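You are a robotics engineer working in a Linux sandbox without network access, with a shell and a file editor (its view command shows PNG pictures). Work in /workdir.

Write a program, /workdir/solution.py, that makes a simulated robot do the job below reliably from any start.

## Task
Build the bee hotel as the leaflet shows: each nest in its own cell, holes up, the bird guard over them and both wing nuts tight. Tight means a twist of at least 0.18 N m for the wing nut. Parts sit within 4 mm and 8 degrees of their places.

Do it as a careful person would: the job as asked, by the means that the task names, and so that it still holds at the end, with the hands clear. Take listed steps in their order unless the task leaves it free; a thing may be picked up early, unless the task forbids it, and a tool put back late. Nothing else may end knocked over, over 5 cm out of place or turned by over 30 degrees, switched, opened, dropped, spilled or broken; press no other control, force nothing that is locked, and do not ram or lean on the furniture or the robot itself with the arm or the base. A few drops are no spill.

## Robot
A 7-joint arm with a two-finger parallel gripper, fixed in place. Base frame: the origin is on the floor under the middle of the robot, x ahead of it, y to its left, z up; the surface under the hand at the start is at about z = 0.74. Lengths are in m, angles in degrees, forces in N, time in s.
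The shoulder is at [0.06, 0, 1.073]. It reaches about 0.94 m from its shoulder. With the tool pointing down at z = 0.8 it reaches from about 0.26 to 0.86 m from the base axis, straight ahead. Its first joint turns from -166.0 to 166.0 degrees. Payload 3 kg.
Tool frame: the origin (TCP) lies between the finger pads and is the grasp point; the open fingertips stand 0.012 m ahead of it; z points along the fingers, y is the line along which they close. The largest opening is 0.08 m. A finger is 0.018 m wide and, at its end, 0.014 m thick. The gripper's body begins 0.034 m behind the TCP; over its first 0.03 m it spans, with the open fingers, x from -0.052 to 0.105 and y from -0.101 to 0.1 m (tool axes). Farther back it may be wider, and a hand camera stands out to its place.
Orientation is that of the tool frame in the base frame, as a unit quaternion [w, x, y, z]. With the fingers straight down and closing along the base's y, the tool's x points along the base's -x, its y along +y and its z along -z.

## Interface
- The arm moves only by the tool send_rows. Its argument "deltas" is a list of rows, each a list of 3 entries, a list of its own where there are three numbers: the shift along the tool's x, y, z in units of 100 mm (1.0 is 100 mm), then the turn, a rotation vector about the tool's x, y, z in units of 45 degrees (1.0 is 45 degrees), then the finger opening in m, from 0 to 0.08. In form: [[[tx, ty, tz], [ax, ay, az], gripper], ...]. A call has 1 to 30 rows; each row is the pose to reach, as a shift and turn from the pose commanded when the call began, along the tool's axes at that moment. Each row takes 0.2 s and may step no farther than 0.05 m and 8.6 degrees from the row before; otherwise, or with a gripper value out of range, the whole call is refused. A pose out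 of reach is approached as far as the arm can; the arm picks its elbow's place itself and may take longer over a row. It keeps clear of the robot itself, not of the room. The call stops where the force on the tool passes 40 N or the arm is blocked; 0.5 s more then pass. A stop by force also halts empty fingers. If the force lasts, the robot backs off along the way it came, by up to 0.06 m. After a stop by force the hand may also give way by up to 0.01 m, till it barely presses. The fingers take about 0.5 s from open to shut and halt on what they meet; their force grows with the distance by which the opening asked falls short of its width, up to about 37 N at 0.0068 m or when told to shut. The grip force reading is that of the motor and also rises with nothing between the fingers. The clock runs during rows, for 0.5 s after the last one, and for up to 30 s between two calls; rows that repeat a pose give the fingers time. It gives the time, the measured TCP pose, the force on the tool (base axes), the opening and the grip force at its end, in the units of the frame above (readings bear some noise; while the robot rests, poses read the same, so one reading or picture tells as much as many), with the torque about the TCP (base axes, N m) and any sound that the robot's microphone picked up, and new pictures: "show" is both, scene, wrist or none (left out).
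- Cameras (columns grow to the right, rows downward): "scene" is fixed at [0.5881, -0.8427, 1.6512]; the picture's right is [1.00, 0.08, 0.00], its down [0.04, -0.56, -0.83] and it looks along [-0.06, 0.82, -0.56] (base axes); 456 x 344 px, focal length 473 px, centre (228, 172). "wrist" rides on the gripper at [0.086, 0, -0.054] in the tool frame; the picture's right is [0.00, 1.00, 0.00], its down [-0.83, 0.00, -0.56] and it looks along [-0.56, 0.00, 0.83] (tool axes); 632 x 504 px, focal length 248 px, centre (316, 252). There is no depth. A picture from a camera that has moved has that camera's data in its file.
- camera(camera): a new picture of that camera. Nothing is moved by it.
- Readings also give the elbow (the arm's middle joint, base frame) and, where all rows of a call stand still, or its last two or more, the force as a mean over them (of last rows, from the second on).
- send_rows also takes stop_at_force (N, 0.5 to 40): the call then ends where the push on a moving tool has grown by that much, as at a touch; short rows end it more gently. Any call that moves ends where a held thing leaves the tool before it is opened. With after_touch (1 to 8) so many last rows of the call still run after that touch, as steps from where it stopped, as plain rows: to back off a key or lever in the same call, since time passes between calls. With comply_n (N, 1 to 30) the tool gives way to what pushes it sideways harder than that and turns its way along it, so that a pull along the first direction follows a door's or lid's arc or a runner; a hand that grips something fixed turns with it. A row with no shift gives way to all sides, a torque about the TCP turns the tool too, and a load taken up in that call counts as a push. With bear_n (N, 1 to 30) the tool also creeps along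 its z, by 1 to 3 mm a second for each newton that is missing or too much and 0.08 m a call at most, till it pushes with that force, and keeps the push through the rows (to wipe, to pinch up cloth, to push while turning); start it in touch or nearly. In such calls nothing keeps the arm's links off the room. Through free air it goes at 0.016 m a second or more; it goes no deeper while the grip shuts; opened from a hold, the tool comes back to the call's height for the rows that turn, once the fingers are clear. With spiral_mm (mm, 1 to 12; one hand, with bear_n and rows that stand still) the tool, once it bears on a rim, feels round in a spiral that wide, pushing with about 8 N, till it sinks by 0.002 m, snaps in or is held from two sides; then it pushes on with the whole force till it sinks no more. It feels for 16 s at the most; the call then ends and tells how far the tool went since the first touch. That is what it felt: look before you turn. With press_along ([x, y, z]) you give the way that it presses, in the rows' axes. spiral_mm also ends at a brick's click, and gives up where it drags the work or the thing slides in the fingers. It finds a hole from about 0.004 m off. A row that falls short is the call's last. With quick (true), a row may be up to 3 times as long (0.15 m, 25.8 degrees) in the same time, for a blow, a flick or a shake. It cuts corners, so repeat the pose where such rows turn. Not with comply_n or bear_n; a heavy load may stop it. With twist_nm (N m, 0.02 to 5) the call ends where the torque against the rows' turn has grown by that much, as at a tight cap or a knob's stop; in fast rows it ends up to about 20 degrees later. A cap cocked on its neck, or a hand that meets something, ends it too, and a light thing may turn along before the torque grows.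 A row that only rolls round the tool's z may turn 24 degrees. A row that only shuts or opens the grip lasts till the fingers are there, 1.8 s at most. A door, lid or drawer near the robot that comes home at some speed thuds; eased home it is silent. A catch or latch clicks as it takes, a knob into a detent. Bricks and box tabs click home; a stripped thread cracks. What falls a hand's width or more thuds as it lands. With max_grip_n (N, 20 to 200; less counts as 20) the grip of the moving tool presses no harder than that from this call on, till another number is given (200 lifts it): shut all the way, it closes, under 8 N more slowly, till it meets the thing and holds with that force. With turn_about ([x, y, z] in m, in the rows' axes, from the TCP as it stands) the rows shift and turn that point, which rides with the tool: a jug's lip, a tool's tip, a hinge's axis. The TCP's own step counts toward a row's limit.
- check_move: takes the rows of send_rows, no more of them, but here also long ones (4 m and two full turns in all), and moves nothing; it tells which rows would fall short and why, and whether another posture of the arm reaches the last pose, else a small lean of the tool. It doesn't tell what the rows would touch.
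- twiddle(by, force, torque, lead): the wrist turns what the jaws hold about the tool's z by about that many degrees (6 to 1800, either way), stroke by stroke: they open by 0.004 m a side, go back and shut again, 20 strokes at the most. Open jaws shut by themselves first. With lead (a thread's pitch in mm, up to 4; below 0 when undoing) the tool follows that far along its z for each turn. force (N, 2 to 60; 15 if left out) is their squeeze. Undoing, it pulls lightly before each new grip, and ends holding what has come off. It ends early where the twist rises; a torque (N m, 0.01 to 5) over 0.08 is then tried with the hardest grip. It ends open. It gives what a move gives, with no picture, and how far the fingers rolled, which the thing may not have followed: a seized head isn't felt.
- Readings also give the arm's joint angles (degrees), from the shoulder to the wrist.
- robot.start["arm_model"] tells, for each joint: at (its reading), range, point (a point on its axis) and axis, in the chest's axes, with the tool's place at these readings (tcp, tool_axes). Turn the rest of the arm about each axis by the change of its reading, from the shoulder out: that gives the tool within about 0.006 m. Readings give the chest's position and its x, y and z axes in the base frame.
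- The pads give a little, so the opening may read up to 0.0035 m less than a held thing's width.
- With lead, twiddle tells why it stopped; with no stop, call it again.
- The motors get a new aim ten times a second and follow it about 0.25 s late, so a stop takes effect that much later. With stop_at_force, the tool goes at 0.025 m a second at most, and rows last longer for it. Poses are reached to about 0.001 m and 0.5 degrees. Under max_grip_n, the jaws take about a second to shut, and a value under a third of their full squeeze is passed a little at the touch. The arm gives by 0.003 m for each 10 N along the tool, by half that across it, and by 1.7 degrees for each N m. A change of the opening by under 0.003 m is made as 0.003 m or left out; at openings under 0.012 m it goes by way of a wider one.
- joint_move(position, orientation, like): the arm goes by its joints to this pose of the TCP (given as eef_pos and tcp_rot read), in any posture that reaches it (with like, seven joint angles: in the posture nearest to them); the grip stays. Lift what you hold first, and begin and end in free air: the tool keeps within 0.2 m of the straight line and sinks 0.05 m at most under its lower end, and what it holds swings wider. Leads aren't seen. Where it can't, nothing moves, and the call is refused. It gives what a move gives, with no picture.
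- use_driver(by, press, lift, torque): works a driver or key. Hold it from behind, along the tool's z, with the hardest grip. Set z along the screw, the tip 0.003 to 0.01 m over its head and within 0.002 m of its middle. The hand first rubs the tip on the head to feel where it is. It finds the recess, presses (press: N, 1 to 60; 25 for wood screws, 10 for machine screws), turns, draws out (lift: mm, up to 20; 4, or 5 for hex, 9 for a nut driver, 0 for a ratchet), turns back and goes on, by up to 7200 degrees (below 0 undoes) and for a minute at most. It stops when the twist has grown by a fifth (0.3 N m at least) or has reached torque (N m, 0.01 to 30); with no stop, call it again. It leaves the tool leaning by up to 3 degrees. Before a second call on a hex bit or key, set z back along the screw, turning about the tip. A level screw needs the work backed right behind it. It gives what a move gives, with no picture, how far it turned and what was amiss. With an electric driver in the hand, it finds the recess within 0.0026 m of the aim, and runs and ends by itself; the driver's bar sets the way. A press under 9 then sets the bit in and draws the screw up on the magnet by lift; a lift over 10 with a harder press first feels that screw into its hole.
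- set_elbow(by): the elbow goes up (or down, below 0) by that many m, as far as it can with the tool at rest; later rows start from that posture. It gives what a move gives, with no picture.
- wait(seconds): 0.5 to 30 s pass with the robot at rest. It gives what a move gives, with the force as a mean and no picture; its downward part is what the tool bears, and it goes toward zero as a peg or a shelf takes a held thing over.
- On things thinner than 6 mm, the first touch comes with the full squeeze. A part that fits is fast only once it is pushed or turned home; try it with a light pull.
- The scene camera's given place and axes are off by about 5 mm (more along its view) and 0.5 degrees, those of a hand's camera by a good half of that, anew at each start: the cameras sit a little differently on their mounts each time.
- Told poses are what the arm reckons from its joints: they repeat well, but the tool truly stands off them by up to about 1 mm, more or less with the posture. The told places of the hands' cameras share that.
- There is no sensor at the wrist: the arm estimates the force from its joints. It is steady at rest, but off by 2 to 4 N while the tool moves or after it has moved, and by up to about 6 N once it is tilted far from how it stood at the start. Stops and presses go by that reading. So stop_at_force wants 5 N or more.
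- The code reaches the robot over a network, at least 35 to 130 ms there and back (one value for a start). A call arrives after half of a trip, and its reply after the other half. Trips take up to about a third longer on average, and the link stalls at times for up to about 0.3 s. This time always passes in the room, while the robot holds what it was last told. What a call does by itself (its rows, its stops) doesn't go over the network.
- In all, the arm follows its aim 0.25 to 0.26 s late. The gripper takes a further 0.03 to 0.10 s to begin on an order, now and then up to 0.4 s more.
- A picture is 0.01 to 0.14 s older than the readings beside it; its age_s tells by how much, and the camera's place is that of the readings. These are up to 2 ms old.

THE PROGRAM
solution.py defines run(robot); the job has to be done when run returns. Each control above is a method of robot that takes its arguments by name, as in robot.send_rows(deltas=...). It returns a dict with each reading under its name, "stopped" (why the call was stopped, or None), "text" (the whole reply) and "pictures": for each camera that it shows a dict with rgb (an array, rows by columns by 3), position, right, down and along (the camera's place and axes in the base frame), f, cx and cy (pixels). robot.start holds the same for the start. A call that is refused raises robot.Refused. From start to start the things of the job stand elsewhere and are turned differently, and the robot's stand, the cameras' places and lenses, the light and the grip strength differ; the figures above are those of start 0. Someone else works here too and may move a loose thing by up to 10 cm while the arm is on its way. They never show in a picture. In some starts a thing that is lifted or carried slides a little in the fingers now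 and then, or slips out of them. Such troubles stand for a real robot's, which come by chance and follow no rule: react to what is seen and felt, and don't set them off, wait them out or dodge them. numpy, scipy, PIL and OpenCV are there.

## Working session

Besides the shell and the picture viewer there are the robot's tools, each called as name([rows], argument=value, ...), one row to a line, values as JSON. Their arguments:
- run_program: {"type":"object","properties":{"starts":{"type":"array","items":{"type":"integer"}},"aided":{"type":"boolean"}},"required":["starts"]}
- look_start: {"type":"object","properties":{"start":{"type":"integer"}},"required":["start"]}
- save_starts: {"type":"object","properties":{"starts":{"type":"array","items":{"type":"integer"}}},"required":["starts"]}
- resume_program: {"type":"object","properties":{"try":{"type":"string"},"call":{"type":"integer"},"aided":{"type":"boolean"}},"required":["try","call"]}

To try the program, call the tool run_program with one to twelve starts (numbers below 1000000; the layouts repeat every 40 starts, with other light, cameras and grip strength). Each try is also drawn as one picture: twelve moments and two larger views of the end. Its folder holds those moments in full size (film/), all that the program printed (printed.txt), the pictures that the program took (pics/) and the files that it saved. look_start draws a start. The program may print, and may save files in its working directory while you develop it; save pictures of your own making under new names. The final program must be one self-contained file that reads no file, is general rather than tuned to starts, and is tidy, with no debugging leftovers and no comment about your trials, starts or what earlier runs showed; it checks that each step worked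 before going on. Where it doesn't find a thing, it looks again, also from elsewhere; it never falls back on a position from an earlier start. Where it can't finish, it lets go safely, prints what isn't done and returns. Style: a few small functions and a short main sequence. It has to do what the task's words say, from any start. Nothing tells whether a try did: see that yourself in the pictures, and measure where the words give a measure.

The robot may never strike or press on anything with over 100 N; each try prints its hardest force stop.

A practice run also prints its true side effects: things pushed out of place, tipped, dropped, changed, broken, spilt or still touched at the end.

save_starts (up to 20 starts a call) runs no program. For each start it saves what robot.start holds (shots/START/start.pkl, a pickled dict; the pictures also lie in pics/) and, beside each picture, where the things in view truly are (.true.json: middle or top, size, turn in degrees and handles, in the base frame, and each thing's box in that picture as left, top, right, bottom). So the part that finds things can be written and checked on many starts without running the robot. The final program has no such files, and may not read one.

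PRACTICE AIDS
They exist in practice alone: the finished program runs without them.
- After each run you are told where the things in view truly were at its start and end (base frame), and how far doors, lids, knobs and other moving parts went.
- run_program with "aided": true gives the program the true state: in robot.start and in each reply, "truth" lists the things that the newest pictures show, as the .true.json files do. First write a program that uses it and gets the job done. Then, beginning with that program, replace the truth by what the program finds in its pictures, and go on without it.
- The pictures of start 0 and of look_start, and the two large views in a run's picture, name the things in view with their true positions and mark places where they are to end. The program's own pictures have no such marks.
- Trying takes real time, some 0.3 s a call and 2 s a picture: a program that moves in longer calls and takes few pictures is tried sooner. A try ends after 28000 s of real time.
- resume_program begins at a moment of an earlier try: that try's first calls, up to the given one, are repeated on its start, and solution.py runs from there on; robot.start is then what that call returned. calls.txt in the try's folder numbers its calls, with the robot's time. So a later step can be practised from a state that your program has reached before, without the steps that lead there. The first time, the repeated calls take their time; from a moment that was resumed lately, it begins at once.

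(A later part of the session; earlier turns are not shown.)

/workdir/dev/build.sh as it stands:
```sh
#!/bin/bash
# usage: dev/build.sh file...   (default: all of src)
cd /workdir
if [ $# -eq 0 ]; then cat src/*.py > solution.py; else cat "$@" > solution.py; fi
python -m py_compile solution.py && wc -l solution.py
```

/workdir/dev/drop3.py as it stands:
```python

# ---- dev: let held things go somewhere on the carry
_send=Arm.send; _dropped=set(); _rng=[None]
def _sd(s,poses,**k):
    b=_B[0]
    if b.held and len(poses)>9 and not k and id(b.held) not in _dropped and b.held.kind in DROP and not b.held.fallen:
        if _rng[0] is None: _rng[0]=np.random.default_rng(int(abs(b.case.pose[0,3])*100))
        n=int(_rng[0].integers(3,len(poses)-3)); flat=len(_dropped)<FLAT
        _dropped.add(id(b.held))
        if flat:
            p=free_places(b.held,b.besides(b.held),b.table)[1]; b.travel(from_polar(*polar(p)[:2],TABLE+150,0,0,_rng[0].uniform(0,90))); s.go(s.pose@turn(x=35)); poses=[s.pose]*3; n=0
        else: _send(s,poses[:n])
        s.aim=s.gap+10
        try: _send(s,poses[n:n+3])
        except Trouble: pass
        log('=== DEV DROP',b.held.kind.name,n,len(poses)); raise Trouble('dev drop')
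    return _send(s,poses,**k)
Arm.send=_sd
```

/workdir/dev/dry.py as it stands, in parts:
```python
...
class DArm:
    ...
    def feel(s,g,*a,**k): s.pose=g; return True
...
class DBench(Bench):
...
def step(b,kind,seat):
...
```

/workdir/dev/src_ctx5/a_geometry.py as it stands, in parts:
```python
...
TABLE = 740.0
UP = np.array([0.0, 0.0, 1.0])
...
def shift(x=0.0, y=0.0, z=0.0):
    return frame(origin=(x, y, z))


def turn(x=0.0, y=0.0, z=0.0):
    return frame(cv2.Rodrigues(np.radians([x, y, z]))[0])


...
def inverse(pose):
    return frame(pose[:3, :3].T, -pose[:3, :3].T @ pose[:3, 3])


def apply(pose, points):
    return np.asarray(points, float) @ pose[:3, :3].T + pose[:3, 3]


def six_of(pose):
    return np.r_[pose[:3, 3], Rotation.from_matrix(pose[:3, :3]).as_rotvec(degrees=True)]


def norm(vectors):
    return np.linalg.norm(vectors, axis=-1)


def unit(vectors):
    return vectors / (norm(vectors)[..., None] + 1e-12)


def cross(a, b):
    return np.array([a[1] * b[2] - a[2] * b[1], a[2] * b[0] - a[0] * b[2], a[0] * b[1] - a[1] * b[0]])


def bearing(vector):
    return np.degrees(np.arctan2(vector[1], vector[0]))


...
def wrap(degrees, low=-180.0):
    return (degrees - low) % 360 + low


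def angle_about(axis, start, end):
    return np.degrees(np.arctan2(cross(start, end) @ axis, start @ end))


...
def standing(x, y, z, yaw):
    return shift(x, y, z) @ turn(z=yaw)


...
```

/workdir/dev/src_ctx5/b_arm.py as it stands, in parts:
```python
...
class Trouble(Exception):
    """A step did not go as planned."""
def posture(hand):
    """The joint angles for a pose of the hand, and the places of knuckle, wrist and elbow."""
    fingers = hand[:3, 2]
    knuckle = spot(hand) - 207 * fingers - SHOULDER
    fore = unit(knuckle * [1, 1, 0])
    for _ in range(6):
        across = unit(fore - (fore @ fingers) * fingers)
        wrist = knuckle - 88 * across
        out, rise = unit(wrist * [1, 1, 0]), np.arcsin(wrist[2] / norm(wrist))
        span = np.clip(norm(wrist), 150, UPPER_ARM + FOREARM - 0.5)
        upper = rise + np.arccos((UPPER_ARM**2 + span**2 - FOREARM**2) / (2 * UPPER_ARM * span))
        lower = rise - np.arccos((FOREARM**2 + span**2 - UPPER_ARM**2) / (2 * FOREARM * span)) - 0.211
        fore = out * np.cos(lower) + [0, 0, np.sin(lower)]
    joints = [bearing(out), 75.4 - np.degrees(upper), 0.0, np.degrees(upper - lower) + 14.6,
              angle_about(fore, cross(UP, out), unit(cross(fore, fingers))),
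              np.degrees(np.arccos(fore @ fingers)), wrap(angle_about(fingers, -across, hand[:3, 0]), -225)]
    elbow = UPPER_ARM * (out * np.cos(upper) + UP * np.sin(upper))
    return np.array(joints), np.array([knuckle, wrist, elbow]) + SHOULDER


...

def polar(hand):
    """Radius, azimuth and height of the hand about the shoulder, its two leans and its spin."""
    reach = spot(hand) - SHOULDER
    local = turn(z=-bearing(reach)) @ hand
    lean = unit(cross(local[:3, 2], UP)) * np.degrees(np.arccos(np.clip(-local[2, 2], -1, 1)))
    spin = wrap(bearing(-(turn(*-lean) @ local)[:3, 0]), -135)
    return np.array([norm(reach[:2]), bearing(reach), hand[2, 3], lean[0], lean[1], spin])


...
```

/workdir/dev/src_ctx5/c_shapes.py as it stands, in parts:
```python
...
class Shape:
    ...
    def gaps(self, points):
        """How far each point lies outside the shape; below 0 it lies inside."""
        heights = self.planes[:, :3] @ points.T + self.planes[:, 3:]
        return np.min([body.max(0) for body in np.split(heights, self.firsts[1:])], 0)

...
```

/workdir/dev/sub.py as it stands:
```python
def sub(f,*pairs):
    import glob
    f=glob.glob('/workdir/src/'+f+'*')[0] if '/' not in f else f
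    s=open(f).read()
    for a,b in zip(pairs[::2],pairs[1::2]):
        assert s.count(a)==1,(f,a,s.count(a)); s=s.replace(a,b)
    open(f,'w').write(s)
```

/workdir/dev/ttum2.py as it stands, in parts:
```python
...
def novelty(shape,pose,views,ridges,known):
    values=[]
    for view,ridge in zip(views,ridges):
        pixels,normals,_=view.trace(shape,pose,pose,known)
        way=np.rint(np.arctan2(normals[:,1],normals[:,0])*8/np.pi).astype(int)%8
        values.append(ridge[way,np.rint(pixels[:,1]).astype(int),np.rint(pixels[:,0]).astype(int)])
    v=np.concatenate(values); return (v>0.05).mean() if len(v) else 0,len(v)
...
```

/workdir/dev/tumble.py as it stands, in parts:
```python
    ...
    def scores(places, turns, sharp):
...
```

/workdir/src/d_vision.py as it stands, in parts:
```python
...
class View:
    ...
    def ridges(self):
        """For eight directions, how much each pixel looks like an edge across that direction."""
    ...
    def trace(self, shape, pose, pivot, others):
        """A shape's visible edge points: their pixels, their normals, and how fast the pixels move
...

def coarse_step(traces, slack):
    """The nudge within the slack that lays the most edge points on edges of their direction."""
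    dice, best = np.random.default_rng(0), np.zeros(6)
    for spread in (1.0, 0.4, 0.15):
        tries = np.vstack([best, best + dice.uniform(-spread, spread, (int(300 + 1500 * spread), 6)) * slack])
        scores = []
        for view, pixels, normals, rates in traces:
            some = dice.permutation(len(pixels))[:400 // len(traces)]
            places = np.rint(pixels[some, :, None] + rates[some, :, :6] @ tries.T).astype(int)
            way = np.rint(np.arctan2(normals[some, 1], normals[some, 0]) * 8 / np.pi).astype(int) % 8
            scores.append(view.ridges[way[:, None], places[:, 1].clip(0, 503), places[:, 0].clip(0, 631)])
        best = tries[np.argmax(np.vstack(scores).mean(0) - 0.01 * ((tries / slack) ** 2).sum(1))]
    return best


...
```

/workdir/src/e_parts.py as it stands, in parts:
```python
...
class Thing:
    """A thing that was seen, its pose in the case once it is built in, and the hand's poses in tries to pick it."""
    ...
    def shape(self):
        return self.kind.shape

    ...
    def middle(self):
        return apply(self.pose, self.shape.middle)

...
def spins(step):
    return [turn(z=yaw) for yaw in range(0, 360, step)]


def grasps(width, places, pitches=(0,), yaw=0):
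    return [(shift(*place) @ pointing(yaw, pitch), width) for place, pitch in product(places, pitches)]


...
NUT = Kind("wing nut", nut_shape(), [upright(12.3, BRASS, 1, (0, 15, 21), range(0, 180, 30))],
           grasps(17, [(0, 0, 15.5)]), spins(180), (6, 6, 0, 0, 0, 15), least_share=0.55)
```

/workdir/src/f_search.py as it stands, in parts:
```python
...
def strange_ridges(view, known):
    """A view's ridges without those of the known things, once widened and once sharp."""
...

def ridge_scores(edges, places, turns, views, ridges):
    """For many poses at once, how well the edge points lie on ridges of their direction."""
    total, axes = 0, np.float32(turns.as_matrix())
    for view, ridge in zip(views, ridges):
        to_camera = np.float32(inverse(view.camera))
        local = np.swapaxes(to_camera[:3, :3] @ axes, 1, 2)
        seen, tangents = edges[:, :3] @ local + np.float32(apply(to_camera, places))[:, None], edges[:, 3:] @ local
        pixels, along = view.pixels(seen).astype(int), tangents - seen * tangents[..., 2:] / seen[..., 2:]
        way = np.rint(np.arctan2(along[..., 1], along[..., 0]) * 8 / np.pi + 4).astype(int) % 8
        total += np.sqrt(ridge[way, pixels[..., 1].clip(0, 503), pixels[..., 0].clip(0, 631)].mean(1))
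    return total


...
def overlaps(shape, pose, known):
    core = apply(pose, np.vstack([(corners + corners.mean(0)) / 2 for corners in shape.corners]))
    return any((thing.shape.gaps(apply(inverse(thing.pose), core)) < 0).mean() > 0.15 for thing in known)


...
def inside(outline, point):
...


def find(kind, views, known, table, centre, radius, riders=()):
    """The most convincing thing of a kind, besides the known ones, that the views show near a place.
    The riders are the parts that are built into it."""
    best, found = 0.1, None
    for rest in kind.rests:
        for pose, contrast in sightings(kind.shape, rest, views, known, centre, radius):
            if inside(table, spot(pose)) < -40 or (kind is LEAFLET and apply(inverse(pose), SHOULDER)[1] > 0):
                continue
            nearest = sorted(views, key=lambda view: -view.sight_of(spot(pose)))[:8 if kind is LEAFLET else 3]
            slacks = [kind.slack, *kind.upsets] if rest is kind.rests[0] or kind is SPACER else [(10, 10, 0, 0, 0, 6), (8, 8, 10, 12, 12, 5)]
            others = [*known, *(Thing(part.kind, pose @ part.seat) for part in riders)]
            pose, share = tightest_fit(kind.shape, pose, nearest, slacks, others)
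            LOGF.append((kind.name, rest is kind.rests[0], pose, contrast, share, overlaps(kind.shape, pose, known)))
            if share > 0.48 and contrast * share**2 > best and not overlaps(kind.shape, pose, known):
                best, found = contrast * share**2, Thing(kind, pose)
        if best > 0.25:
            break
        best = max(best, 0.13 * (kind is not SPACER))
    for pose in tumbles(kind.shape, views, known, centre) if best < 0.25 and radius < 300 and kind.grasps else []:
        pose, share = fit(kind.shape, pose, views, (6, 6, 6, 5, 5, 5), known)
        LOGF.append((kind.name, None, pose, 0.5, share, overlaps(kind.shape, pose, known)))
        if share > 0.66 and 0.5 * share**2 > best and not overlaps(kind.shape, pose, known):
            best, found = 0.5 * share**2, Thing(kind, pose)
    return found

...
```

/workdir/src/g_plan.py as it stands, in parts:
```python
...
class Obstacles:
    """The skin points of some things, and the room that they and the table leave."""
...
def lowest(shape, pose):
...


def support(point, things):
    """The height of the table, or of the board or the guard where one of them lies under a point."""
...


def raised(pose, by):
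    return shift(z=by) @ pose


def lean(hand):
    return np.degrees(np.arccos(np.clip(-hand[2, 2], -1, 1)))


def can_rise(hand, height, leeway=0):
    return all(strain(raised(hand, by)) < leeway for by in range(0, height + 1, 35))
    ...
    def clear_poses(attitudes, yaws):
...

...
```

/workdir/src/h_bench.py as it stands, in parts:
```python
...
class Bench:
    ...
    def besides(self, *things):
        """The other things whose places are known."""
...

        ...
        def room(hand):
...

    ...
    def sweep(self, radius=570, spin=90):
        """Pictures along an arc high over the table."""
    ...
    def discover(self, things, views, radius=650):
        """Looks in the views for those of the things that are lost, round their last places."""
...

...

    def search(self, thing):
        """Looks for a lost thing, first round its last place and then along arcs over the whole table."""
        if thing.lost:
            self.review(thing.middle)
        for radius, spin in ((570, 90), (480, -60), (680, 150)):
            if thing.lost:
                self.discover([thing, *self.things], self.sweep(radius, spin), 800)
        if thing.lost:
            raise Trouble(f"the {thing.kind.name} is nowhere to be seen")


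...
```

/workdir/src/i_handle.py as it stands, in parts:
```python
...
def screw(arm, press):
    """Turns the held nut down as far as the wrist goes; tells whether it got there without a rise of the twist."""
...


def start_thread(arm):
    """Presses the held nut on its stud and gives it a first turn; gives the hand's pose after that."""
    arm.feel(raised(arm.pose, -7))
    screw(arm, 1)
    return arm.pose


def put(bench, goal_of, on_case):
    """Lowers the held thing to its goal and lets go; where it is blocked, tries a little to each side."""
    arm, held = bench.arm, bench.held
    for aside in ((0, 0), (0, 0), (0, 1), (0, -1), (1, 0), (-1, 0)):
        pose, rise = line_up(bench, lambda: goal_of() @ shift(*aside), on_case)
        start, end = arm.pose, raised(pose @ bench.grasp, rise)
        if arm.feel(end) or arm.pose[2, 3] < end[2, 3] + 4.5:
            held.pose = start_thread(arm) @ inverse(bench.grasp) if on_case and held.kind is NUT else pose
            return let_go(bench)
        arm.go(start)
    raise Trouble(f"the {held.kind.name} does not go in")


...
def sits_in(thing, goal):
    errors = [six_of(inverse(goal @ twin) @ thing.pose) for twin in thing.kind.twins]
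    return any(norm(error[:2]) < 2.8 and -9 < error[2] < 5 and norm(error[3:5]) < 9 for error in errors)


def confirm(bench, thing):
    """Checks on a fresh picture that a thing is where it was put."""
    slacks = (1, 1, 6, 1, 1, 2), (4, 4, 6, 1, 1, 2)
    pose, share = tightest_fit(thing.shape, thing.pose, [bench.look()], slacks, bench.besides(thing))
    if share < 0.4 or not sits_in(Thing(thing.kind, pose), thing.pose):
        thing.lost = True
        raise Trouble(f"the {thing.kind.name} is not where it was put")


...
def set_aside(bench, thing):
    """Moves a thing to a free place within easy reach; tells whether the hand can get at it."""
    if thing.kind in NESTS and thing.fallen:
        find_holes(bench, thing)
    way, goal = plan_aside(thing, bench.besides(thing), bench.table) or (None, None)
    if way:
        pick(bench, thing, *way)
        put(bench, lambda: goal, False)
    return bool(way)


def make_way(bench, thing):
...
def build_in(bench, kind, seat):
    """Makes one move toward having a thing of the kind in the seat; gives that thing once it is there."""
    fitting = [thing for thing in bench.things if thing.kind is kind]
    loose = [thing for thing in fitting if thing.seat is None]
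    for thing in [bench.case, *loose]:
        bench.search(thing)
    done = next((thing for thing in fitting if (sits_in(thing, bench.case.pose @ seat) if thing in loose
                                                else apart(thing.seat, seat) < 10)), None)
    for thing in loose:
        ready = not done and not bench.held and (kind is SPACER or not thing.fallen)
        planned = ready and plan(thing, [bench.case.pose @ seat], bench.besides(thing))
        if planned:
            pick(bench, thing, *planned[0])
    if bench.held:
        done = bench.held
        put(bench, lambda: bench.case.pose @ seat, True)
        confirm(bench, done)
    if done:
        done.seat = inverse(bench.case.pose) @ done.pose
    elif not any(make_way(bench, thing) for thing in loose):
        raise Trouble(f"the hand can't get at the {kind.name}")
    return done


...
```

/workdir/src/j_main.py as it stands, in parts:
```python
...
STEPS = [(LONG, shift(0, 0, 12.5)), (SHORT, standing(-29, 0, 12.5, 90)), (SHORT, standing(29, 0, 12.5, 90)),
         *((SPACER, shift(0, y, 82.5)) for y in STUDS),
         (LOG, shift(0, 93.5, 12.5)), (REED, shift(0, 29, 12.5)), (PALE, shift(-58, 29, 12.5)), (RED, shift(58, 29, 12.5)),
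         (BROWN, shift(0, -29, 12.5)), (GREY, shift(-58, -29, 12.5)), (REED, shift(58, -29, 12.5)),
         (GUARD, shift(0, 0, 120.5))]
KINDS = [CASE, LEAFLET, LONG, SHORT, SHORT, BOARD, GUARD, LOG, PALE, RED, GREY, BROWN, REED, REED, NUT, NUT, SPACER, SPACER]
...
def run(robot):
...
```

```bash
cd /workdir && python - <<'EOF'
import sys; sys.path.insert(0,'dev')
from sub import sub
sub('b_', "np.degrees(np.arccos(fore @ fingers)), wrap(", "angle_between(fore, fingers), wrap(",
    "    lean = unit(cross(local[:3, 2], UP)) * np.degrees(np.arccos(np.clip(-local[2, 2], -1, 1)))\n    spin = wrap(bearing(-(turn(*-lean) @ local)[:3, 0]), -135)\n    return np.array([norm(reach[:2]), bearing(reach), hand[2, 3], lean[0], lean[1], spin])",
    "    leans = unit(cross(local[:3, 2], UP)) * lean(hand)\n    spin = wrap(bearing(-(turn(*-leans) @ local)[:3, 0]), -135)\n    return np.array([norm(reach[:2]), bearing(reach), hand[2, 3], *leans[:2], spin])",
    "def polar(hand):", "def lean(hand):\n    return angle_between(hand[:3, 2], -UP)\n\n\ndef polar(hand):")
sub('g_', "def lean(hand):\n    return np.degrees(np.arccos(np.clip(-hand[2, 2], -1, 1)))\n\n\n", "")
sub('a_', "def angle_about(", "def angle_between(a, b):\n    return np.degrees(np.arccos(min(1.0, max(-1.0, a @ b))))\n\n\ndef angle_about(")
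sub('i_', '''    errors = [six_of(inverse(goal @ twin) @ thing.pose) for twin in thing.kind.twins]
    return any(norm(error[:2]) < 2.8 and -9 < error[2] < 5 and norm(error[3:5]) < 9 for error in errors)
''','''    off = thing.middle - apply(goal, thing.shape.middle)
    tilts = [norm(six_of(inverse(goal @ twin) @ thing.pose)[3:5]) for twin in thing.kind.twins]
    return norm(off[:2]) < 3.5 and -9 < off[2] < 5 and min(tilts) < 9
''',
'''    if share < 0.4 or not sits_in(Thing(thing.kind, pose), thing.pose):
        thing.lost = True
        raise''','''    if share < 0.8 * thing.kind.least_share or not sits_in(Thing(thing.kind, pose), thing.pose):
        raise''')
EOF
grep -n "middle" src/c_shapes.py; python - <<'EOF'
import sys; sys.path.insert(0,'/workdir/dev')
import subprocess; subprocess.run('cd /workdir; dev/build.sh',shell=True)
from off import *
for k in set(KINDS): print(k.name,k.shape.middle)
EOF
cat dev/off.py; cat dev/dry.py
```

```text
78:    def middle(self):
1507 solution.py
short divider [ 0.  0. 35.]
case [ 0.  35.4 73.5]
grey nest block [ 0.  0. 45.]
brown nest block [ 0.  0. 45.]
pale nest block [ 0.  0. 45.]
bird guard [0.   0.   7.85]
long divider [ 0.  0. 35.]
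wing nut [ 0.  0. 11.]
divider board [ 30.   -61.5   13.75]
reed bundle [ 0.  0. 45.]
leaflet [  0.   95.  131.5]
nest log [ 0.  0. 45.]
red nest block [ 0.  0. 45.]
spacer [ 0.  0. 19.]
"""Offline helpers: load run pictures as Views."""
import sys,glob,json,os,pickle,time,re
sys.path.insert(0,'/workdir/dev')
for f in sorted(glob.glob('/workdir/src/*.py')): exec(compile(open(f).read(),f,'exec'))
from sheet import sheet
import truth as _t
class FakeArm:
    def __init__(s): s.mount=CAMERA; s.gap=80; s.bias=np.eye(4)
def picture(f):
    p=json.load(open(f[:-4]+'.json')); p['rgb']=cv2.imread(f)[...,::-1].copy(); return p
def mkview(p,arm,gap=80):
    arm.pose=arm.bias@camera_pose(p)@inverse(CAMERA); arm.gap=gap; v=View(p,arm); v.rgb=p['rgb']; return v
def run_dir(r): return glob.glob(f'/workdir/runs/{r}*')[0] if not os.path.isdir(r) else r
def run_views(r,which=slice(1,9),arm=None):
    arm=arm or FakeArm(); fs=sorted(glob.glob(run_dir(r)+'/pics/*_wrist.png'))[which]
    return arm,[mkview(picture(f),arm) for f in fs]
KEY={'bee hotel case':'case','long divider':'long','short divider':'short','spacer':'spacer','pale nest block':'pale','reed bundle':'reed','red nest block':'red','grey nest block':'grey','brown nest block':'brown','nest log':'log','bird guard':'guard','wing nut':'nut'}
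def true_pose(t):
    c=1000*np.array(t['centre']); n=KEY.get(t['name']); P=standing(*c,t['yaw'])
    if n=='case': return P@shift(0,-35.4,-74.5)
    if n=='spacer' and t['tilt']>45: return P@turn(x=90)@shift(z=-19)
    return P@shift(z=-{'long':35,'short':35,'spacer':19,'guard':8,'nut':11}.get(n,45))
def truths(start): return [(KEY[t['name']],true_pose(t)) for t in _t.things(start%40) if t['name'] in KEY]
def overlay(v,items,fx=2,box=None,others=()):
    pts=[v.trace(s,p,p,others)[0] for s,p in items]; allp=np.vstack(pts+[np.zeros((0,2))])
    if box is None: x0,y0,x1,y1=0,0,632,470
    elif len(box)==2:
        c=(allp.max(0)+allp.min(0))/2 if len(allp) else np.array([316,252]); x0,y0=np.clip(c-np.array(box)/2,0,np.array([632,504])-box).astype(int); x1,y1=x0+box[0],y0+box[1]
    else: x0,y0,x1,y1=box
    im=cv2.resize(v.rgb[y0:y1,x0:x1,::-1],None,fx=fx,fy=fx,interpolation=cv2.INTER_CUBIC)
    for p in (allp+0.5-[x0,y0])*fx-0.5: cv2.circle(im,(int(round(p[0])),int(round(p[1]))),1 if fx>1.5 else 0,(255,0,255),-1)
    return im
np.set_printoptions(precision=2,suppress=True,linewidth=160)
K=dict(case=CASE,long=LONG,short=SHORT,spacer=SPACER,pale=PALE,red=RED,grey=GREY,brown=BROWN,log=LOG,reed=REED,guard=GUARD,nut=NUT,board=BOARD,leaflet=LEAFLET)
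def kind_named(n): return next(v for v in globals().values() if isinstance(v,Kind) and v.name==n)
class Replay:
    def __init__(s,r):
        s.d=run_dir(r); s.F=pickle.load(open(s.d+'/fits.pkl','rb')); s.files=sorted(glob.glob(s.d+'/pics/*_wrist.png')); s.arm=FakeArm()
        s.cams=[int(l.split()[0]) for l in open(s.d+'/calls.txt') if l.split()[-1]=='camera']
        s.files=[f for f in s.files if not f.endswith('/000_wrist.png')]
    def view(s,n,hand,gap):
        p=picture(s.files[s.cams.index(n)]); s.arm.pose=hand; s.arm.gap=gap; v=View(p,s.arm); v.rgb=p['rgb']; v.n=n; v.age=p.get('age_s'); return v
    def get(s,n,name=None,k=0):
        f=[f for f in s.F if f['views'][0][0]==n and (name is None or f['name'].startswith(name))][k]; s.arm.mount=f['mount']
        f['V']=[s.view(*v) for v in f['views']]; f['shape']=kind_named(f['name']).shape; f['O']=[Thing(kind_named(a),b) for a,b in f['others']]; return f
    def show(s,n,name=None,fx=1.5,box=None,which='after',k=0):
        f=s.get(n,name,k); im=overlay(f['V'][0],[(f['shape'],f[which])],fx,box,f['O']); cv2.putText(im,f"{n} {f['share']:.2f}",(5,20),0,0.6,(0,255,255),2); return im
def load_state(r):
    st=pickle.load(open(run_dir(r)+'/state.pkl','rb')); return [Thing(kind_named(t[0]),*t[1:]) for t in st['things']],st
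"""Kinematic dry run of the real handling code with true poses."""
import sys; sys.path.insert(0,'/workdir/dev')
import off; from off import *
L=pickle.load(open('/workdir/data/layouts.pkl','rb'))
def world(s):
    T=truths(s); th=[Thing(K[n],p) for n,p in T]
    for y in (-61.5,-119.5):
        p=dict(T)['long']@shift(128,y,6)
        if not any(t.kind is NUT and apart(t.pose,p)<10 for t in th): th.append(Thing(NUT,p))
    th.append(Thing(BOARD,dict(T)['long']@shift(z=-15))); th.append(Thing(LEAFLET,L[s%40]['leaflet']))
    return sorted(th,key=lambda t:t.kind is not CASE)
class DArm:
    def __init__(s,p): s.pose=p; s.aim=s.gap=80; s.mount=CAMERA; s.w=0
    def go(s,*g): s.pose=g[-1]; s.gap=s.aim or s.gap
    def feel(s,g,*a,**k): s.pose=g; return True
    def grip(s,o): s.aim=min(o,80); s.gap=s.aim or s.w-1
    def look(s): return None
class DBench(Bench):
    def __init__(s,n):
        s.things=world(n); s.case=s.things[0]; s.table=L[n%40]['table']; s.held=s.grasp=None; s.notes=[]
        s.arm=DArm(from_polar(550,polar(s.case.pose)[1],1050,0,0,45))
    def refit(s,*a): return True
_take=off.take
def take_(b,t,reach,grasp,width):
    b.arm.w=width; p=polar(t.pose@reach); b.notes.append(f'{t.kind.name[:5]}{"~" if t.fallen else ""}(r{p[0]:.0f} l{lean(t.pose@reach):.0f} s{p[5]:.0f})'); _take(b,t,reach,grasp,width)
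def holes_(b,nest):
    for end in (nest.pose,nest.pose@flipped(90)):
        target=apply(end,(0,0,170)); b.look_at(target,150,[wrap(bearing(-end[:3,2])-bearing(target-SHOULDER),-135)])
off.take=take_; off.find_holes=holes_; off.check_grasp=lambda *a:True; off.confirm=lambda *a:None
def step(b,kind,seat):
    for k in range(14):
        try:
            if off.build_in(b,kind,seat): return True
        except Trouble as e:
            b.notes.append('!!'+str(e)[:14]+('H' if b.held else ''))
            if "get at" in str(e): return False
            b.arm.pose=raised(b.arm.pose,np.clip(TABLE+200-b.arm.pose[2,3],0,130)); h=b.held
            if h: off.put_down(b); h.lost=False; h.pose=raised(h.pose,TABLE-lowest(h.shape,h.pose))
    b.notes.append('!!loop'); return False
def fall(b,t,rng):
    o=Obstacles(b.besides(t))
    for k in range(600):
        yaw=rng.uniform(0,360); c=t.middle[:2]+rng.uniform(20,85)*heading(yaw+rng.normal(0,25)-90)[:2]
        if t.kind in (LONG,SHORT): c=t.middle[:2]+rng.uniform(0,1)*(b.case.middle[:2]-t.middle[:2])+rng.normal(0,70,2)
        p=standing(*c,TABLE,yaw+rng.choice([0,180],p=[.8,.2]))@t.kind.rests[1].attitude@shift(z=-t.shape.middle[2])
        if all(x.shape.gaps(apply(inverse(x.pose)@raised(p,1),t.shape.skin)).min()>0 for x in b.besides(t)) and o.room(t.shape,raised(p,3))>1 and inside(b.table,c)>20: t.pose=p; return True
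def trial(a):
    s,i=a; b=DBench(s); rng=np.random.default_rng(s*100+i)
    for kind,seat in STEPS[:i]:
        t=next((t for t in b.things if t.kind is kind and t.seat is None),None)
        if t: t.seat=seat; t.pose=b.case.pose@seat
    kind,seat=STEPS[i]; ts=[t for t in b.things if t.kind is kind and t.seat is None]
    if not ts or not fall(b,ts[0],rng): return None
    for t in ts[1:]: t.seat=np.eye(4)
    p=polar(shift(*ts[0].middle)); ok=step(b,kind,seat)
    return ok,f'{s}:{i} r{p[0]:.0f} '+' '.join(b.notes)
def whole(s):
    b=DBench(s); ok=all(step(b,k,seat) for k,seat in STEPS if any(t.kind is k and t.seat is None for t in b.things))
    return ok and len(b.notes)<=16,f'{s} {ok} '+' '.join(n for n in b.notes if ' l0 ' not in n)
if __name__=='__main__':
    from multiprocessing import Pool
    with Pool(os.cpu_count()) as P:
        R=P.map(whole,range(40),1) if sys.argv[1]=='whole' else P.map(trial,eval(sys.argv[1]),1)
    R=[r for r in R if r]; print(sum(r[0] for r in R),'of',len(R),'mean picks',np.mean([r[1].count('(') for r in R]).round(2))
    for ok,n in R:
        if not ok or len(sys.argv)>2: print(n[:230])
```

```bash
cd /workdir && python - <<'EOF'
import sys; sys.path.insert(0,'dev')
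from sub import sub
sub('d_', '''def coarse_step(''','''def direction_of(normals):
    """Which of the eight ridge directions each normal has."""
    return np.rint(np.arctan2(normals[..., 1], normals[..., 0]) * 8 / np.pi).astype(int) % 8


def coarse_step(''',
'''            way = np.rint(np.arctan2(normals[some, 1], normals[some, 0]) * 8 / np.pi).astype(int) % 8
            scores.append(view.ridges[way[:, None], places''','''            scores.append(view.ridges[direction_of(normals[some, None]), places''')
sub('f_', '''        way = np.rint(np.arctan2(along[..., 1], along[..., 0]) * 8 / np.pi + 4).astype(int) % 8
''','''        way = (direction_of(along) + 4) % 8
''',
'''def ridge_scores(''','''def novelty(shape, pose, views, known):
    """The share of a shape's edge points that lie on ridges which the known things don't account for."""
    strengths = []
    for view in views:
        pixels, normals, _ = view.trace(shape, pose, pose, known)
        columns, rows = np.rint(pixels).astype(int).T
        strengths.append(strange_ridges(view, known)[1][direction_of(normals), rows, columns])
    return (np.concatenate(strengths) > 0.05).mean()


def ridge_scores(''',
'''        if share > 0.66 and 0.5 * share**2 > best and not overlaps(kind.shape, pose, known):
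            best, found = 0.5 * share**2, Thing(kind, pose)
''','''        if share > 0.66 and 0.5 * share**2 > best and Obstacles(known).room(kind.shape, pose) > -5:
            if not overlaps(kind.shape, pose, known) and novelty(kind.shape, pose, views, known) > 0.7:
                best, found = 0.5 * share**2, Thing(kind, pose)
''')
sub('i_', '''gives the hand's pose after that."""
    arm.feel(raised(arm.pose, -7))
    screw(arm, 1)
    return arm.pose
''','''gives that turn."""
    arm.feel(raised(arm.pose, -7))
    before = bearing(arm.pose[:3, 0])
    screw(arm, 1)
    return turn(z=bearing(arm.pose[:3, 0]) - before)
''',
'''held.pose = start_thread(arm) @ inverse(bench.grasp) if on_case''','''held.pose = pose @ start_thread(arm) if on_case''',
'''        put(bench, lambda: goal, False)
''','''        put(bench, lambda: goal, False)
        if thing.fallen:
            bench.review(thing.middle)
''',
'''        raise Trouble(f"the hand can't get at the {kind.name}")
''','''        bench.doubt(loose)
        raise Trouble(f"the hand can't get at the {kind.name}")
''')
sub('h_', '''    def search(self, thing):''','''    def doubt(self, things):
        """Forgets where some things are and looks for them over the whole table."""
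        views = self.sweep()
        for thing in things:
            thing.lost = True
        self.discover(things, views, 800)

    def search(self, thing):''')
sub('e_', '''           grasps(17, [(0, 0, 15.5)]), spins(180), (6, 6, 0, 0, 0, 15), least_share=0.55)''',
'''           grasps(17, [(0, 0, 15.5)]) + [way for yaw in range(70, 111, 10) for way in grasps(37, [(0, 0, 17)], (-90, -75, 75, 90), yaw)],
           spins(180), (6, 6, 0, 0, 0, 15), perches=[shift(z=4.3) @ turn(x=30)], least_share=0.55)''')
EOF
cat > dev/t5.py <<'EOF'
from dry import *
def case(a):
    s,i=a; b=DBench(s); rng=np.random.default_rng(s*100+i)
    for kind,seat in STEPS:
        t=next((t for t in b.things if t.kind is kind and t.seat is None),None)
        if t: t.seat=seat; t.pose=b.case.pose@seat
    t,o=[t for t in b.things if t.kind is NUT]; o.seat=shift(0,61,138); o.pose=b.case.pose@o.seat
    for k in range(400):
        c=(t.middle[:2]+(b.case.middle[:2]-t.middle[:2])*rng.uniform(0,1))+rng.normal(0,40,2)
        att=[turn(x=90),turn(x=90)@turn(z=21),turn(x=90)@turn(z=-21),turn(x=124)][i]
        p=standing(*c,TABLE,rng.uniform(0,360))@att; p=raised(p,support(c,b.besides(t))-lowest(NUT.shape,p))
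        if all(x.shape.gaps(apply(inverse(x.pose)@raised(p,.6),t.shape.skin)).min()>0 for x in b.besides(t)) and inside(b.table,c)>15: t.pose=p; break
    def review(pt):
        if t.fallen and t.pose[2,2]>0.8: t.pose=standing(*t.middle[:2],TABLE,bearing(t.pose[:3,0]))
    b.review=review; b.doubt=lambda x:0
    t0=time.time(); ok=step(b,NUT,shift(0,-61,142))
    return ok,f'{s}:{i} {time.time()-t0:.0f}s r{polar(p)[0]:.0f} z{p[2,3]:.0f} '+' '.join(b.notes)
off.start_thread=lambda a:np.eye(4)
if __name__=='__main__':
    from multiprocessing import Pool
    with Pool(2) as P: R=[r for r in P.map(case,eval(sys.argv[1]),1) if r]
    print(sum(r[0] for r in R),'of',len(R),'mean picks',np.mean([r[1].count('(') for r in R]).round(2))
    for ok,n in R:
        if not ok or len(sys.argv)>2: print(n[:200])
EOF
cd dev && time python t5.py "[(s,i) for s in range(6) for i in range(4)]" v
```

```text
0 of 24 mean picks 0.0
0:0 4s r545 z748 !!the hand can't
0:1 2s r571 z748 !!the hand can't
0:2 0s r568 z748 !!the hand can't
0:3 4s r558 z769 !!the hand can't
1:0 1s r574 z764 !!the hand can't
1:1 4s r584 z748 !!the hand can't
1:2 4s r628 z748 !!the hand can't
1:3 0s r517 z769 !!the hand can't
2:0 2s r532 z748 !!the hand can't
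2:1 0s r531 z748 !!the hand can't
2:2 4s r489 z776 !!the hand can't
2:3 3s r625 z754 !!the hand can't
3:0 1s r585 z748 !!the hand can't
3:1 4s r579 z763 !!the hand can't
3:2 3s r547 z748 !!the hand can't
3:3 0s r657 z754 !!the hand can't
4:0 4s r531 z764 !!the hand can't
4:1 0s r542 z748 !!the hand can't
4:2 2s r535 z763 !!the hand can't
4:3 0s r508 z754 !!the hand can't
5:0 1s r553 z748 !!the hand can't
5:1 1s r547 z748 !!the hand can't
5:2 4s r554 z763 !!the hand can't
5:3 3s r573 z781 !!the hand can't
real	0m27.185s
user	0m53.276s
sys	0m0.472s
```

```bash
cd /workdir && python - <<'EOF'
import sys; sys.path.insert(0,'dev')
from sub import sub
sub('e_', "perches=[shift(z=4.3) @ turn(x=30)], least", "slants=[shift(z=4.3) @ turn(x=x) for x in (-30, 30)], least",
"    perches: tuple = ()\n", "    perches: tuple = ()\n    slants: tuple = ()\n",
"""    through to be stood up, how far above its place it may be let go, and the share of its edges
    that has to show where it is expected.""", """    through to be stood up and those from which it settles upright, how far above its place it may
    be let go, and the share of its edges that has to show where it is expected.""")
sub('g_', "nearer = clear_poses([np.eye(4)], ", "nearer = clear_poses([np.eye(4), *kind.slants], ")
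EOF
cd dev && time python t5.py "[(s,i) for s in range(6) for i in range(4)]" v
```

```text
10 of 24 mean picks 0.83
0:0 1s r545 z748 wing ~(r537 l15 s61) wing (r520 l0 s0)
0:1 2s r571 z748 wing ~(r559 l15 s33) wing (r520 l0 s0)
0:2 0s r568 z748 !!the hand can't
0:3 5s r558 z769 !!the hand can't
1:0 1s r574 z764 !!the hand can't
1:1 2s r584 z748 wing ~(r601 l15 s5) wing (r550 l0 s0)
1:2 2s r628 z748 wing ~(r645 l15 s171) wing (r550 l0 s0)
1:3 0s r517 z769 !!the hand can't
2:0 2s r532 z748 wing ~(r547 l18 s181) wing (r670 l0 s-0)
2:1 0s r531 z748 !!the hand can't
2:2 1s r489 z776 wing ~(r475 l15 s146) wing (r670 l0 s0)
2:3 7s r625 z754 !!the hand can't
3:0 1s r585 z748 !!the hand can't
3:1 1s r579 z763 wing ~(r579 l1 s-90) wing (r670 l0 s-0)
3:2 8s r547 z748 !!the hand can't
3:3 0s r657 z754 !!the hand can't
4:0 2s r531 z764 wing ~(r540 l15 s56) wing (r550 l0 s0)
4:1 0s r542 z748 !!the hand can't
4:2 3s r535 z763 wing ~(r546 l16 s62) wing (r550 l0 s0)
4:3 0s r508 z754 !!the hand can't
5:0 1s r553 z748 !!the hand can't
5:1 1s r547 z748 !!the hand can't
5:2 1s r554 z763 wing ~(r562 l15 s58) wing (r550 l0 s0)
5:3 2s r573 z781 !!the hand can't
real	0m23.800s
user	0m46.432s
sys	0m0.613s
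```

```bash
cd /workdir && cat > dev/cfg.py <<'EOF'
DROP=(NUT,); FLAT=1; STEPS=[]
screw_on=lambda b,s: build_in(b,NUT,s)
EOF
dev/build.sh src/*.py dev/instr.py dev/drop3.py dev/cfg.py
```

```text
1644 solution.py
```

run_program(starts=[57,58,59,60,61,62], aided=true)

```text
start 57: the program ran to its end; ended at 716 s after 365 calls; force stops 0; side effects: none; picture: runs/037_start57/film.png
truly, at the start (base frame, m): bee hotel case middle [0.397, 0.346, 0.814], turned 146.0 degrees; long divider middle [0.626, 0.151, 0.79], turned -49.0 degrees; short divider middle [0.561, 0.131, 0.79], turned -49.0 degrees; spacer middle [0.418, 0.128, 0.759], turned -133.0 degrees; short divider middle [0.518, 0.093, 0.79], turned -49.0 degrees; spacer middle [0.663, 0.26, 0.762], turned 113.0 degrees; pale nest block middle [0.304, 0.58, 0.785], turned -163.0 degrees; reed bundle middle [0.113, 0.489, 0.785], turned 33.0 degrees; red nest block middle [0.149, 0.618, 0.785], turned 87.0 degrees; grey nest block middle [0.226, 0.662, 0.785], turned 25.0 degrees; brown nest block middle [0.037, 0.638, 0.785], turned 146.0 degrees; reed bundle middle [0.21, 0.451, 0.785], turned -118.0 degrees; nest log middle [0.431, 0.657, 0.785], turned -20.0 degrees; bird guard middle [0.704, 0.251, 0.748], turned -45.0 degrees; wing nut middle [0.664, 0.014, 0.772], turned -49.0 degrees; wing nut middle [0.621, -0.024, 0.772], turned -49.0 degrees
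truly, at the end (base frame, m): bee hotel case middle [0.397, 0.346, 0.814], turned 146.0 degrees; long divider middle [0.626, 0.151, 0.79], turned -49.0 degrees; short divider middle [0.561, 0.131, 0.79], turned -49.0 degrees; spacer middle [0.418, 0.128, 0.759], turned -133.0 degrees; short divider middle [0.723, -0.094, 0.775], turned 172.0 degrees; spacer middle [0.663, 0.26, 0.762], turned 113.0 degrees; pale nest block middle [0.304, 0.58, 0.785], turned -163.0 degrees; reed bundle middle [0.113, 0.489, 0.785], turned 33.0 degrees; red nest block middle [0.149, 0.618, 0.785], turned 87.0 degrees; grey nest block middle [0.226, 0.662, 0.785], turned 25.0 degrees; brown nest block middle [0.037, 0.638, 0.785], turned 146.0 degrees; reed bundle middle [0.21, 0.451, 0.785], turned -118.0 degrees; nest log middle [0.431, 0.657, 0.785], turned -20.0 degrees; bird guard middle [0.704, 0.251, 0.748], turned -45.0 degrees; wing nut middle [0.586, 0.023, 0.763], turned -82.0 degrees; divider board middle [0.6, 0.088, 0.754], turned -49.0 degrees
Not finished: the wing nut is not where it was. Not built in: long divider, short divider, short divider, bird guard, nest log, pale nest block, red nest block, grey nest block, brown nest block, reed bundle, reed bundle, wing nut, wing nut, spacer, spacer.

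start 58: the program ran to its end; ended at 819 s after 423 calls; force stops 0; side effects: none; picture: runs/037_start58/film.png
truly, at the start (base frame, m): bee hotel case middle [0.483, 0.438, 0.814], turned -45.0 degrees; long divider middle [0.604, 0.231, 0.79], turned -39.0 degrees; short divider middle [0.543, 0.2, 0.79], turned -39.0 degrees; spacer middle [0.687, -0.021, 0.759], turned 120.0 degrees; short divider middle [0.507, 0.155, 0.79], turned -39.0 degrees; spacer middle [0.624, 0.313, 0.759], turned -129.0 degrees; pale nest block middle [0.343, 0.31, 0.785], turned -93.0 degrees; reed bundle middle [0.097, 0.648, 0.785], turned 77.0 degrees; red nest block middle [0.183, 0.479, 0.785], turned -92.0 degrees; grey nest block middle [0.417, 0.706, 0.785], turned 103.0 degrees; brown nest block middle [0.655, 0.495, 0.785], turned -136.0 degrees; reed bundle middle [0.271, 0.398, 0.785], turned -58.0 degrees; nest log middle [0.227, 0.699, 0.785], turned 80.0 degrees; bird guard middle [0.846, 0.259, 0.748], turned -19.0 degrees; wing nut middle [0.665, 0.103, 0.772], turned -39.0 degrees; wing nut middle [0.629, 0.058, 0.772], turned -39.0 degrees
truly, at the end (base frame, m): bee hotel case middle [0.483, 0.438, 0.814], turned -45.0 degrees; long divider middle [0.604, 0.231, 0.79], turned -39.0 degrees; short divider middle [0.543, 0.2, 0.79], turned -39.0 degrees; spacer middle [0.687, -0.021, 0.759], turned 120.0 degrees; short divider middle [0.299, 0.595, 0.775], turned -112.0 degrees; spacer middle [0.624, 0.313, 0.759], turned -129.0 degrees; pale nest block middle [0.343, 0.31, 0.785], turned -93.0 degrees; reed bundle middle [0.097, 0.648, 0.785], turned 77.0 degrees; red nest block middle [0.183, 0.479, 0.785], turned -92.0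 degrees; grey nest block middle [0.417, 0.706, 0.785], turned 103.0 degrees; brown nest block middle [0.655, 0.495, 0.785], turned -136.0 degrees; reed bundle middle [0.271, 0.398, 0.785], turned -58.0 degrees; nest log middle [0.284, 0.764, 0.765], turned 138.0 degrees; bird guard middle [0.846, 0.259, 0.748], turned -19.0 degrees
RuntimeError: dev: gave up on wing nut

start 59: the program ran to its end; ended at 396 s after 198 calls; force stops 0; side effects: none; picture: runs/037_start59/film.png
truly, at the start (base frame, m): bee hotel case middle [0.407, 0.443, 0.814], turned -119.0 degrees; long divider middle [0.503, 0.191, 0.79], turned -42.0 degrees; short divider middle [0.44, 0.164, 0.79], turned -42.0 degrees; spacer middle [0.548, 0.25, 0.746], turned -113.0 degrees; short divider middle [0.401, 0.121, 0.79], turned -42.0 degrees; spacer middle [0.531, -0.063, 0.759], turned -125.0 degrees; pale nest block middle [0.293, 0.309, 0.785], turned -44.0 degrees; reed bundle middle [0.064, 0.455, 0.785], turned -149.0 degrees; red nest block middle [0.299, 0.741, 0.785], turned -61.0 degrees; grey nest block middle [0.252, 0.555, 0.785], turned -81.0 degrees; brown nest block middle [0.063, 0.584, 0.785], turned -104.0 degrees; reed bundle middle [-0.032, 0.564, 0.785], turned -55.0 degrees; nest log middle [0.141, 0.393, 0.785], turned -2.0 degrees; bird guard middle [0.672, 0.237, 0.748], turned -19.0 degrees; wing nut middle [0.556, 0.058, 0.772], turned -42.0 degrees; wing nut middle [0.517, 0.016, 0.772], turned -42.0 degrees
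truly, at the end (base frame, m): bee hotel case middle [0.407, 0.443, 0.814], turned -119.0 degrees; long divider middle [0.503, 0.19, 0.79], turned -42.0 degrees; short divider middle [0.44, 0.164, 0.79], turned -42.0 degrees; spacer middle [0.548, 0.25, 0.746], turned -113.0 degrees; short divider middle [0.401, 0.121, 0.79], turned -42.0 degrees; spacer middle [0.531, -0.063, 0.759], turned -125.0 degrees; pale nest block middle [0.293, 0.309, 0.785], turned -44.0 degrees; reed bundle middle [0.064, 0.455, 0.785], turned -149.0 degrees; red nest block middle [0.299, 0.741, 0.785], turned -61.0 degrees; grey nest block middle [0.252, 0.555, 0.785], turned -81.0 degrees; brown nest block middle [0.063, 0.584, 0.785], turned -104.0 degrees; reed bundle middle [-0.032, 0.564, 0.785], turned -55.0 degrees; nest log middle [0.141, 0.393, 0.785], turned -2.0 degrees; bird guard middle [0.672, 0.237, 0.748], turned -19.0 degrees; wing nut middle [0.809, -0.044, 0.748], turned 151.0 degrees; divider board middle [0.483, 0.124, 0.754], turned -42.0 degrees
Not finished: the wing nut is not where it was. Not built in: long divider, short divider, short divider, bird guard, nest log, pale nest block, red nest block, grey nest block, brown nest block, reed bundle, reed bundle, wing nut, wing nut, spacer, spacer.

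start 60: the program ran to its end; ended at 478 s after 242 calls; force stops 0; side effects: none; picture: runs/037_start60/film.png
truly, at the start (base frame, m): bee hotel case middle [0.567, 0.143, 0.814], turned -89.0 degrees; long divider middle [0.524, -0.096, 0.79], turned -85.0 degrees; short divider middle [0.46, -0.073, 0.79], turned -85.0 degrees; spacer middle [0.405, -0.305, 0.759], turned -120.0 degrees; short divider middle [0.402, -0.078, 0.79], turned -85.0 degrees; spacer middle [0.566, -0.263, 0.759], turned -58.0 degrees; pale nest block middle [0.346, 0.504, 0.785], turned -145.0 degrees; reed bundle middle [0.369, 0.628, 0.785], turned -165.0 degrees; red nest block middle [0.377, 0.188, 0.785], turned 119.0 degrees; grey nest block middle [0.579, 0.575, 0.785], turned -70.0 degrees; brown nest block middle [0.571, 0.432, 0.785], turned 169.0 degrees; reed bundle middle [0.462, 0.539, 0.785], turned -76.0 degrees; nest log middle [0.443, 0.371, 0.785], turned -130.0 degrees; bird guard middle [0.716, -0.217, 0.748], turned -71.0 degrees; wing nut middle [0.474, -0.229, 0.772], turned -85.0 degrees; wing nut middle [0.416, -0.234, 0.772], turned -85.0 degrees
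truly, at the end (base frame, m): bee hotel case middle [0.567, 0.143, 0.814], turned -89.0 degrees; long divider middle [0.528, -0.095, 0.79], turned -85.0 degrees; short divider middle [0.46, -0.073, 0.79], turned -85.0 degrees; short divider middle [0.402, -0.078, 0.79], turned -85.0 degrees; pale nest block middle [0.346, 0.504, 0.785], turned -145.0 degrees; reed bundle middle [0.369, 0.628, 0.785], turned -165.0 degrees; red nest block middle [0.377, 0.188, 0.785], turned 119.0 degrees; grey nest block middle [0.579, 0.575, 0.785], turned -70.0 degrees; brown nest block middle [0.571, 0.432, 0.785], turned 169.0 degrees; reed bundle middle [0.462, 0.539, 0.785], turned -76.0 degrees; nest log middle [0.443, 0.371, 0.785], turned -130.0 degrees
Not finished: the arm did not arrive (out of reach). Not built in: long divider, short divider, short divider, bird guard, nest log, pale nest block, red nest block, grey nest block, brown nest block, reed bundle, reed bundle, wing nut, wing nut, spacer, spacer.

start 61: the program ran to its end; ended at 331 s after 171 calls; force stops 0; side effects: none; picture: runs/037_start61/film.png
truly, at the start (base frame, m): bee hotel case middle [0.569, -0.002, 0.814], turned -72.0 degrees; long divider middle [0.483, -0.258, 0.79], turned -89.0 degrees; short divider middle [0.421, -0.231, 0.79], turned -89.0 degrees; spacer middle [0.539, -0.418, 0.759], turned -61.0 degrees; short divider middle [0.363, -0.233, 0.79], turned -89.0 degrees; spacer middle [0.332, -0.126, 0.759], turned -10.0 degrees; pale nest block middle [0.373, 0.073, 0.785], turned 162.0 degrees; reed bundle middle [0.443, 0.39, 0.785], turned -9.0 degrees; red nest block middle [0.476, 0.224, 0.785], turned -64.0 degrees; grey nest block middle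 [0.591, 0.437, 0.785], turned -72.0 degrees; brown nest block middle [0.771, 0.281, 0.785], turned 156.0 degrees; reed bundle middle [0.69, 0.185, 0.785], turned -110.0 degrees; nest log middle [0.384, 0.307, 0.785], turned -46.0 degrees; bird guard middle [0.618, -0.257, 0.748], turned -88.0 degrees; wing nut middle [0.424, -0.387, 0.772], turned -89.0 degrees; wing nut middle [0.366, -0.389, 0.772], turned -89.0 degrees
truly, at the end (base frame, m): bee hotel case middle [0.569, -0.002, 0.814], turned -72.0 degrees; long divider middle [0.483, -0.258, 0.79], turned -89.0 degrees; short divider middle [0.421, -0.231, 0.79], turned -89.0 degrees; spacer middle [0.539, -0.418, 0.759], turned -61.0 degrees; short divider middle [0.363, -0.233, 0.79], turned -89.0 degrees; spacer middle [0.332, -0.126, 0.759], turned -10.0 degrees; pale nest block middle [0.373, 0.073, 0.785], turned 162.0 degrees; reed bundle middle [0.443, 0.39, 0.785], turned -9.0 degrees; red nest block middle [0.476, 0.224, 0.785], turned -64.0 degrees; reed bundle middle [0.69, 0.185, 0.785], turned -110.0 degrees; nest log middle [0.384, 0.307, 0.785], turned -46.0 degrees; bird guard middle [0.618, -0.257, 0.748], turned -88.0 degrees; wing nut middle [0.424, -0.387, 0.772], turned -89.0 degrees; divider board middle [0.422, -0.289, 0.754], turned -89.0 degrees
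RuntimeError: dev: gave up on wing nut

start 62: the program ran to its end; ended at 776 s after 395 calls; force stops 0; side effects: none; picture: runs/037_start62/film.png
truly, at the start (base frame, m): bee hotel case middle [0.537, -0.292, 0.814], turned -136.0 degrees; long divider middle [0.302, -0.455, 0.79], turned -137.0 degrees; short divider middle [0.28, -0.39, 0.79], turned -137.0 degrees; spacer middle [0.359, -0.576, 0.762], turned -87.0 degrees; short divider middle [0.24, -0.348, 0.79], turned -137.0 degrees; spacer middle [0.325, -0.284, 0.759], turned -12.0 degrees; pale nest block middle [0.413, -0.174, 0.785], turned 86.0 degrees; reed bundle middle [0.848, -0.12, 0.785], turned 43.0 degrees; red nest block middle [0.451, -0.066, 0.785], turned -102.0 degrees; grey nest block middle [0.799, 0.014, 0.785], turned -33.0 degrees; brown nest block middle [0.664, -0.168, 0.785], turned -29.0 degrees; reed bundle middle [0.616, -0.094, 0.785], turned 27.0 degrees; nest log middle [0.588, 0.036, 0.785], turned -93.0 degrees; bird guard middle [0.393, -0.558, 0.748], turned 30.0 degrees; wing nut middle [0.166, -0.497, 0.772], turned -137.0 degrees; wing nut middle [0.126, -0.454, 0.772], turned -137.0 degrees
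truly, at the end (base frame, m): bee hotel case middle [0.537, -0.292, 0.814], turned -136.0 degrees; long divider middle [0.302, -0.455, 0.79], turned -137.0 degrees; short divider middle [0.28, -0.39, 0.79], turned -137.0 degrees; spacer middle [0.359, -0.576, 0.762], turned -87.0 degrees; short divider middle [0.24, -0.348, 0.79], turned -137.0 degrees; spacer middle [0.325, -0.284, 0.759], turned -12.0 degrees; pale nest block middle [0.413, -0.174, 0.785], turned 86.0 degrees; reed bundle middle [0.848, -0.12, 0.785], turned 43.0 degrees; red nest block middle [0.451, -0.066, 0.785], turned -102.0 degrees; grey nest block middle [0.799, 0.014, 0.785], turned -33.0 degrees; brown nest block middle [0.664, -0.168, 0.785], turned -29.0 degrees; reed bundle middle [0.616, -0.094, 0.785], turned 27.0 degrees; nest log middle [0.588, 0.036, 0.785], turned -93.0 degrees; bird guard middle [0.393, -0.558, 0.748], turned 30.0 degrees; wing nut middle [0.36, -0.312, 0.748], turned 125.0 degrees
Not finished: the hand can't get at the wing nut. Not built in: long divider, short divider, short divider, bird guard, nest log, pale nest block, red nest block, grey nest block, brown nest block, reed bundle, reed bundle, wing nut, wing nut, spacer, spacer.
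```

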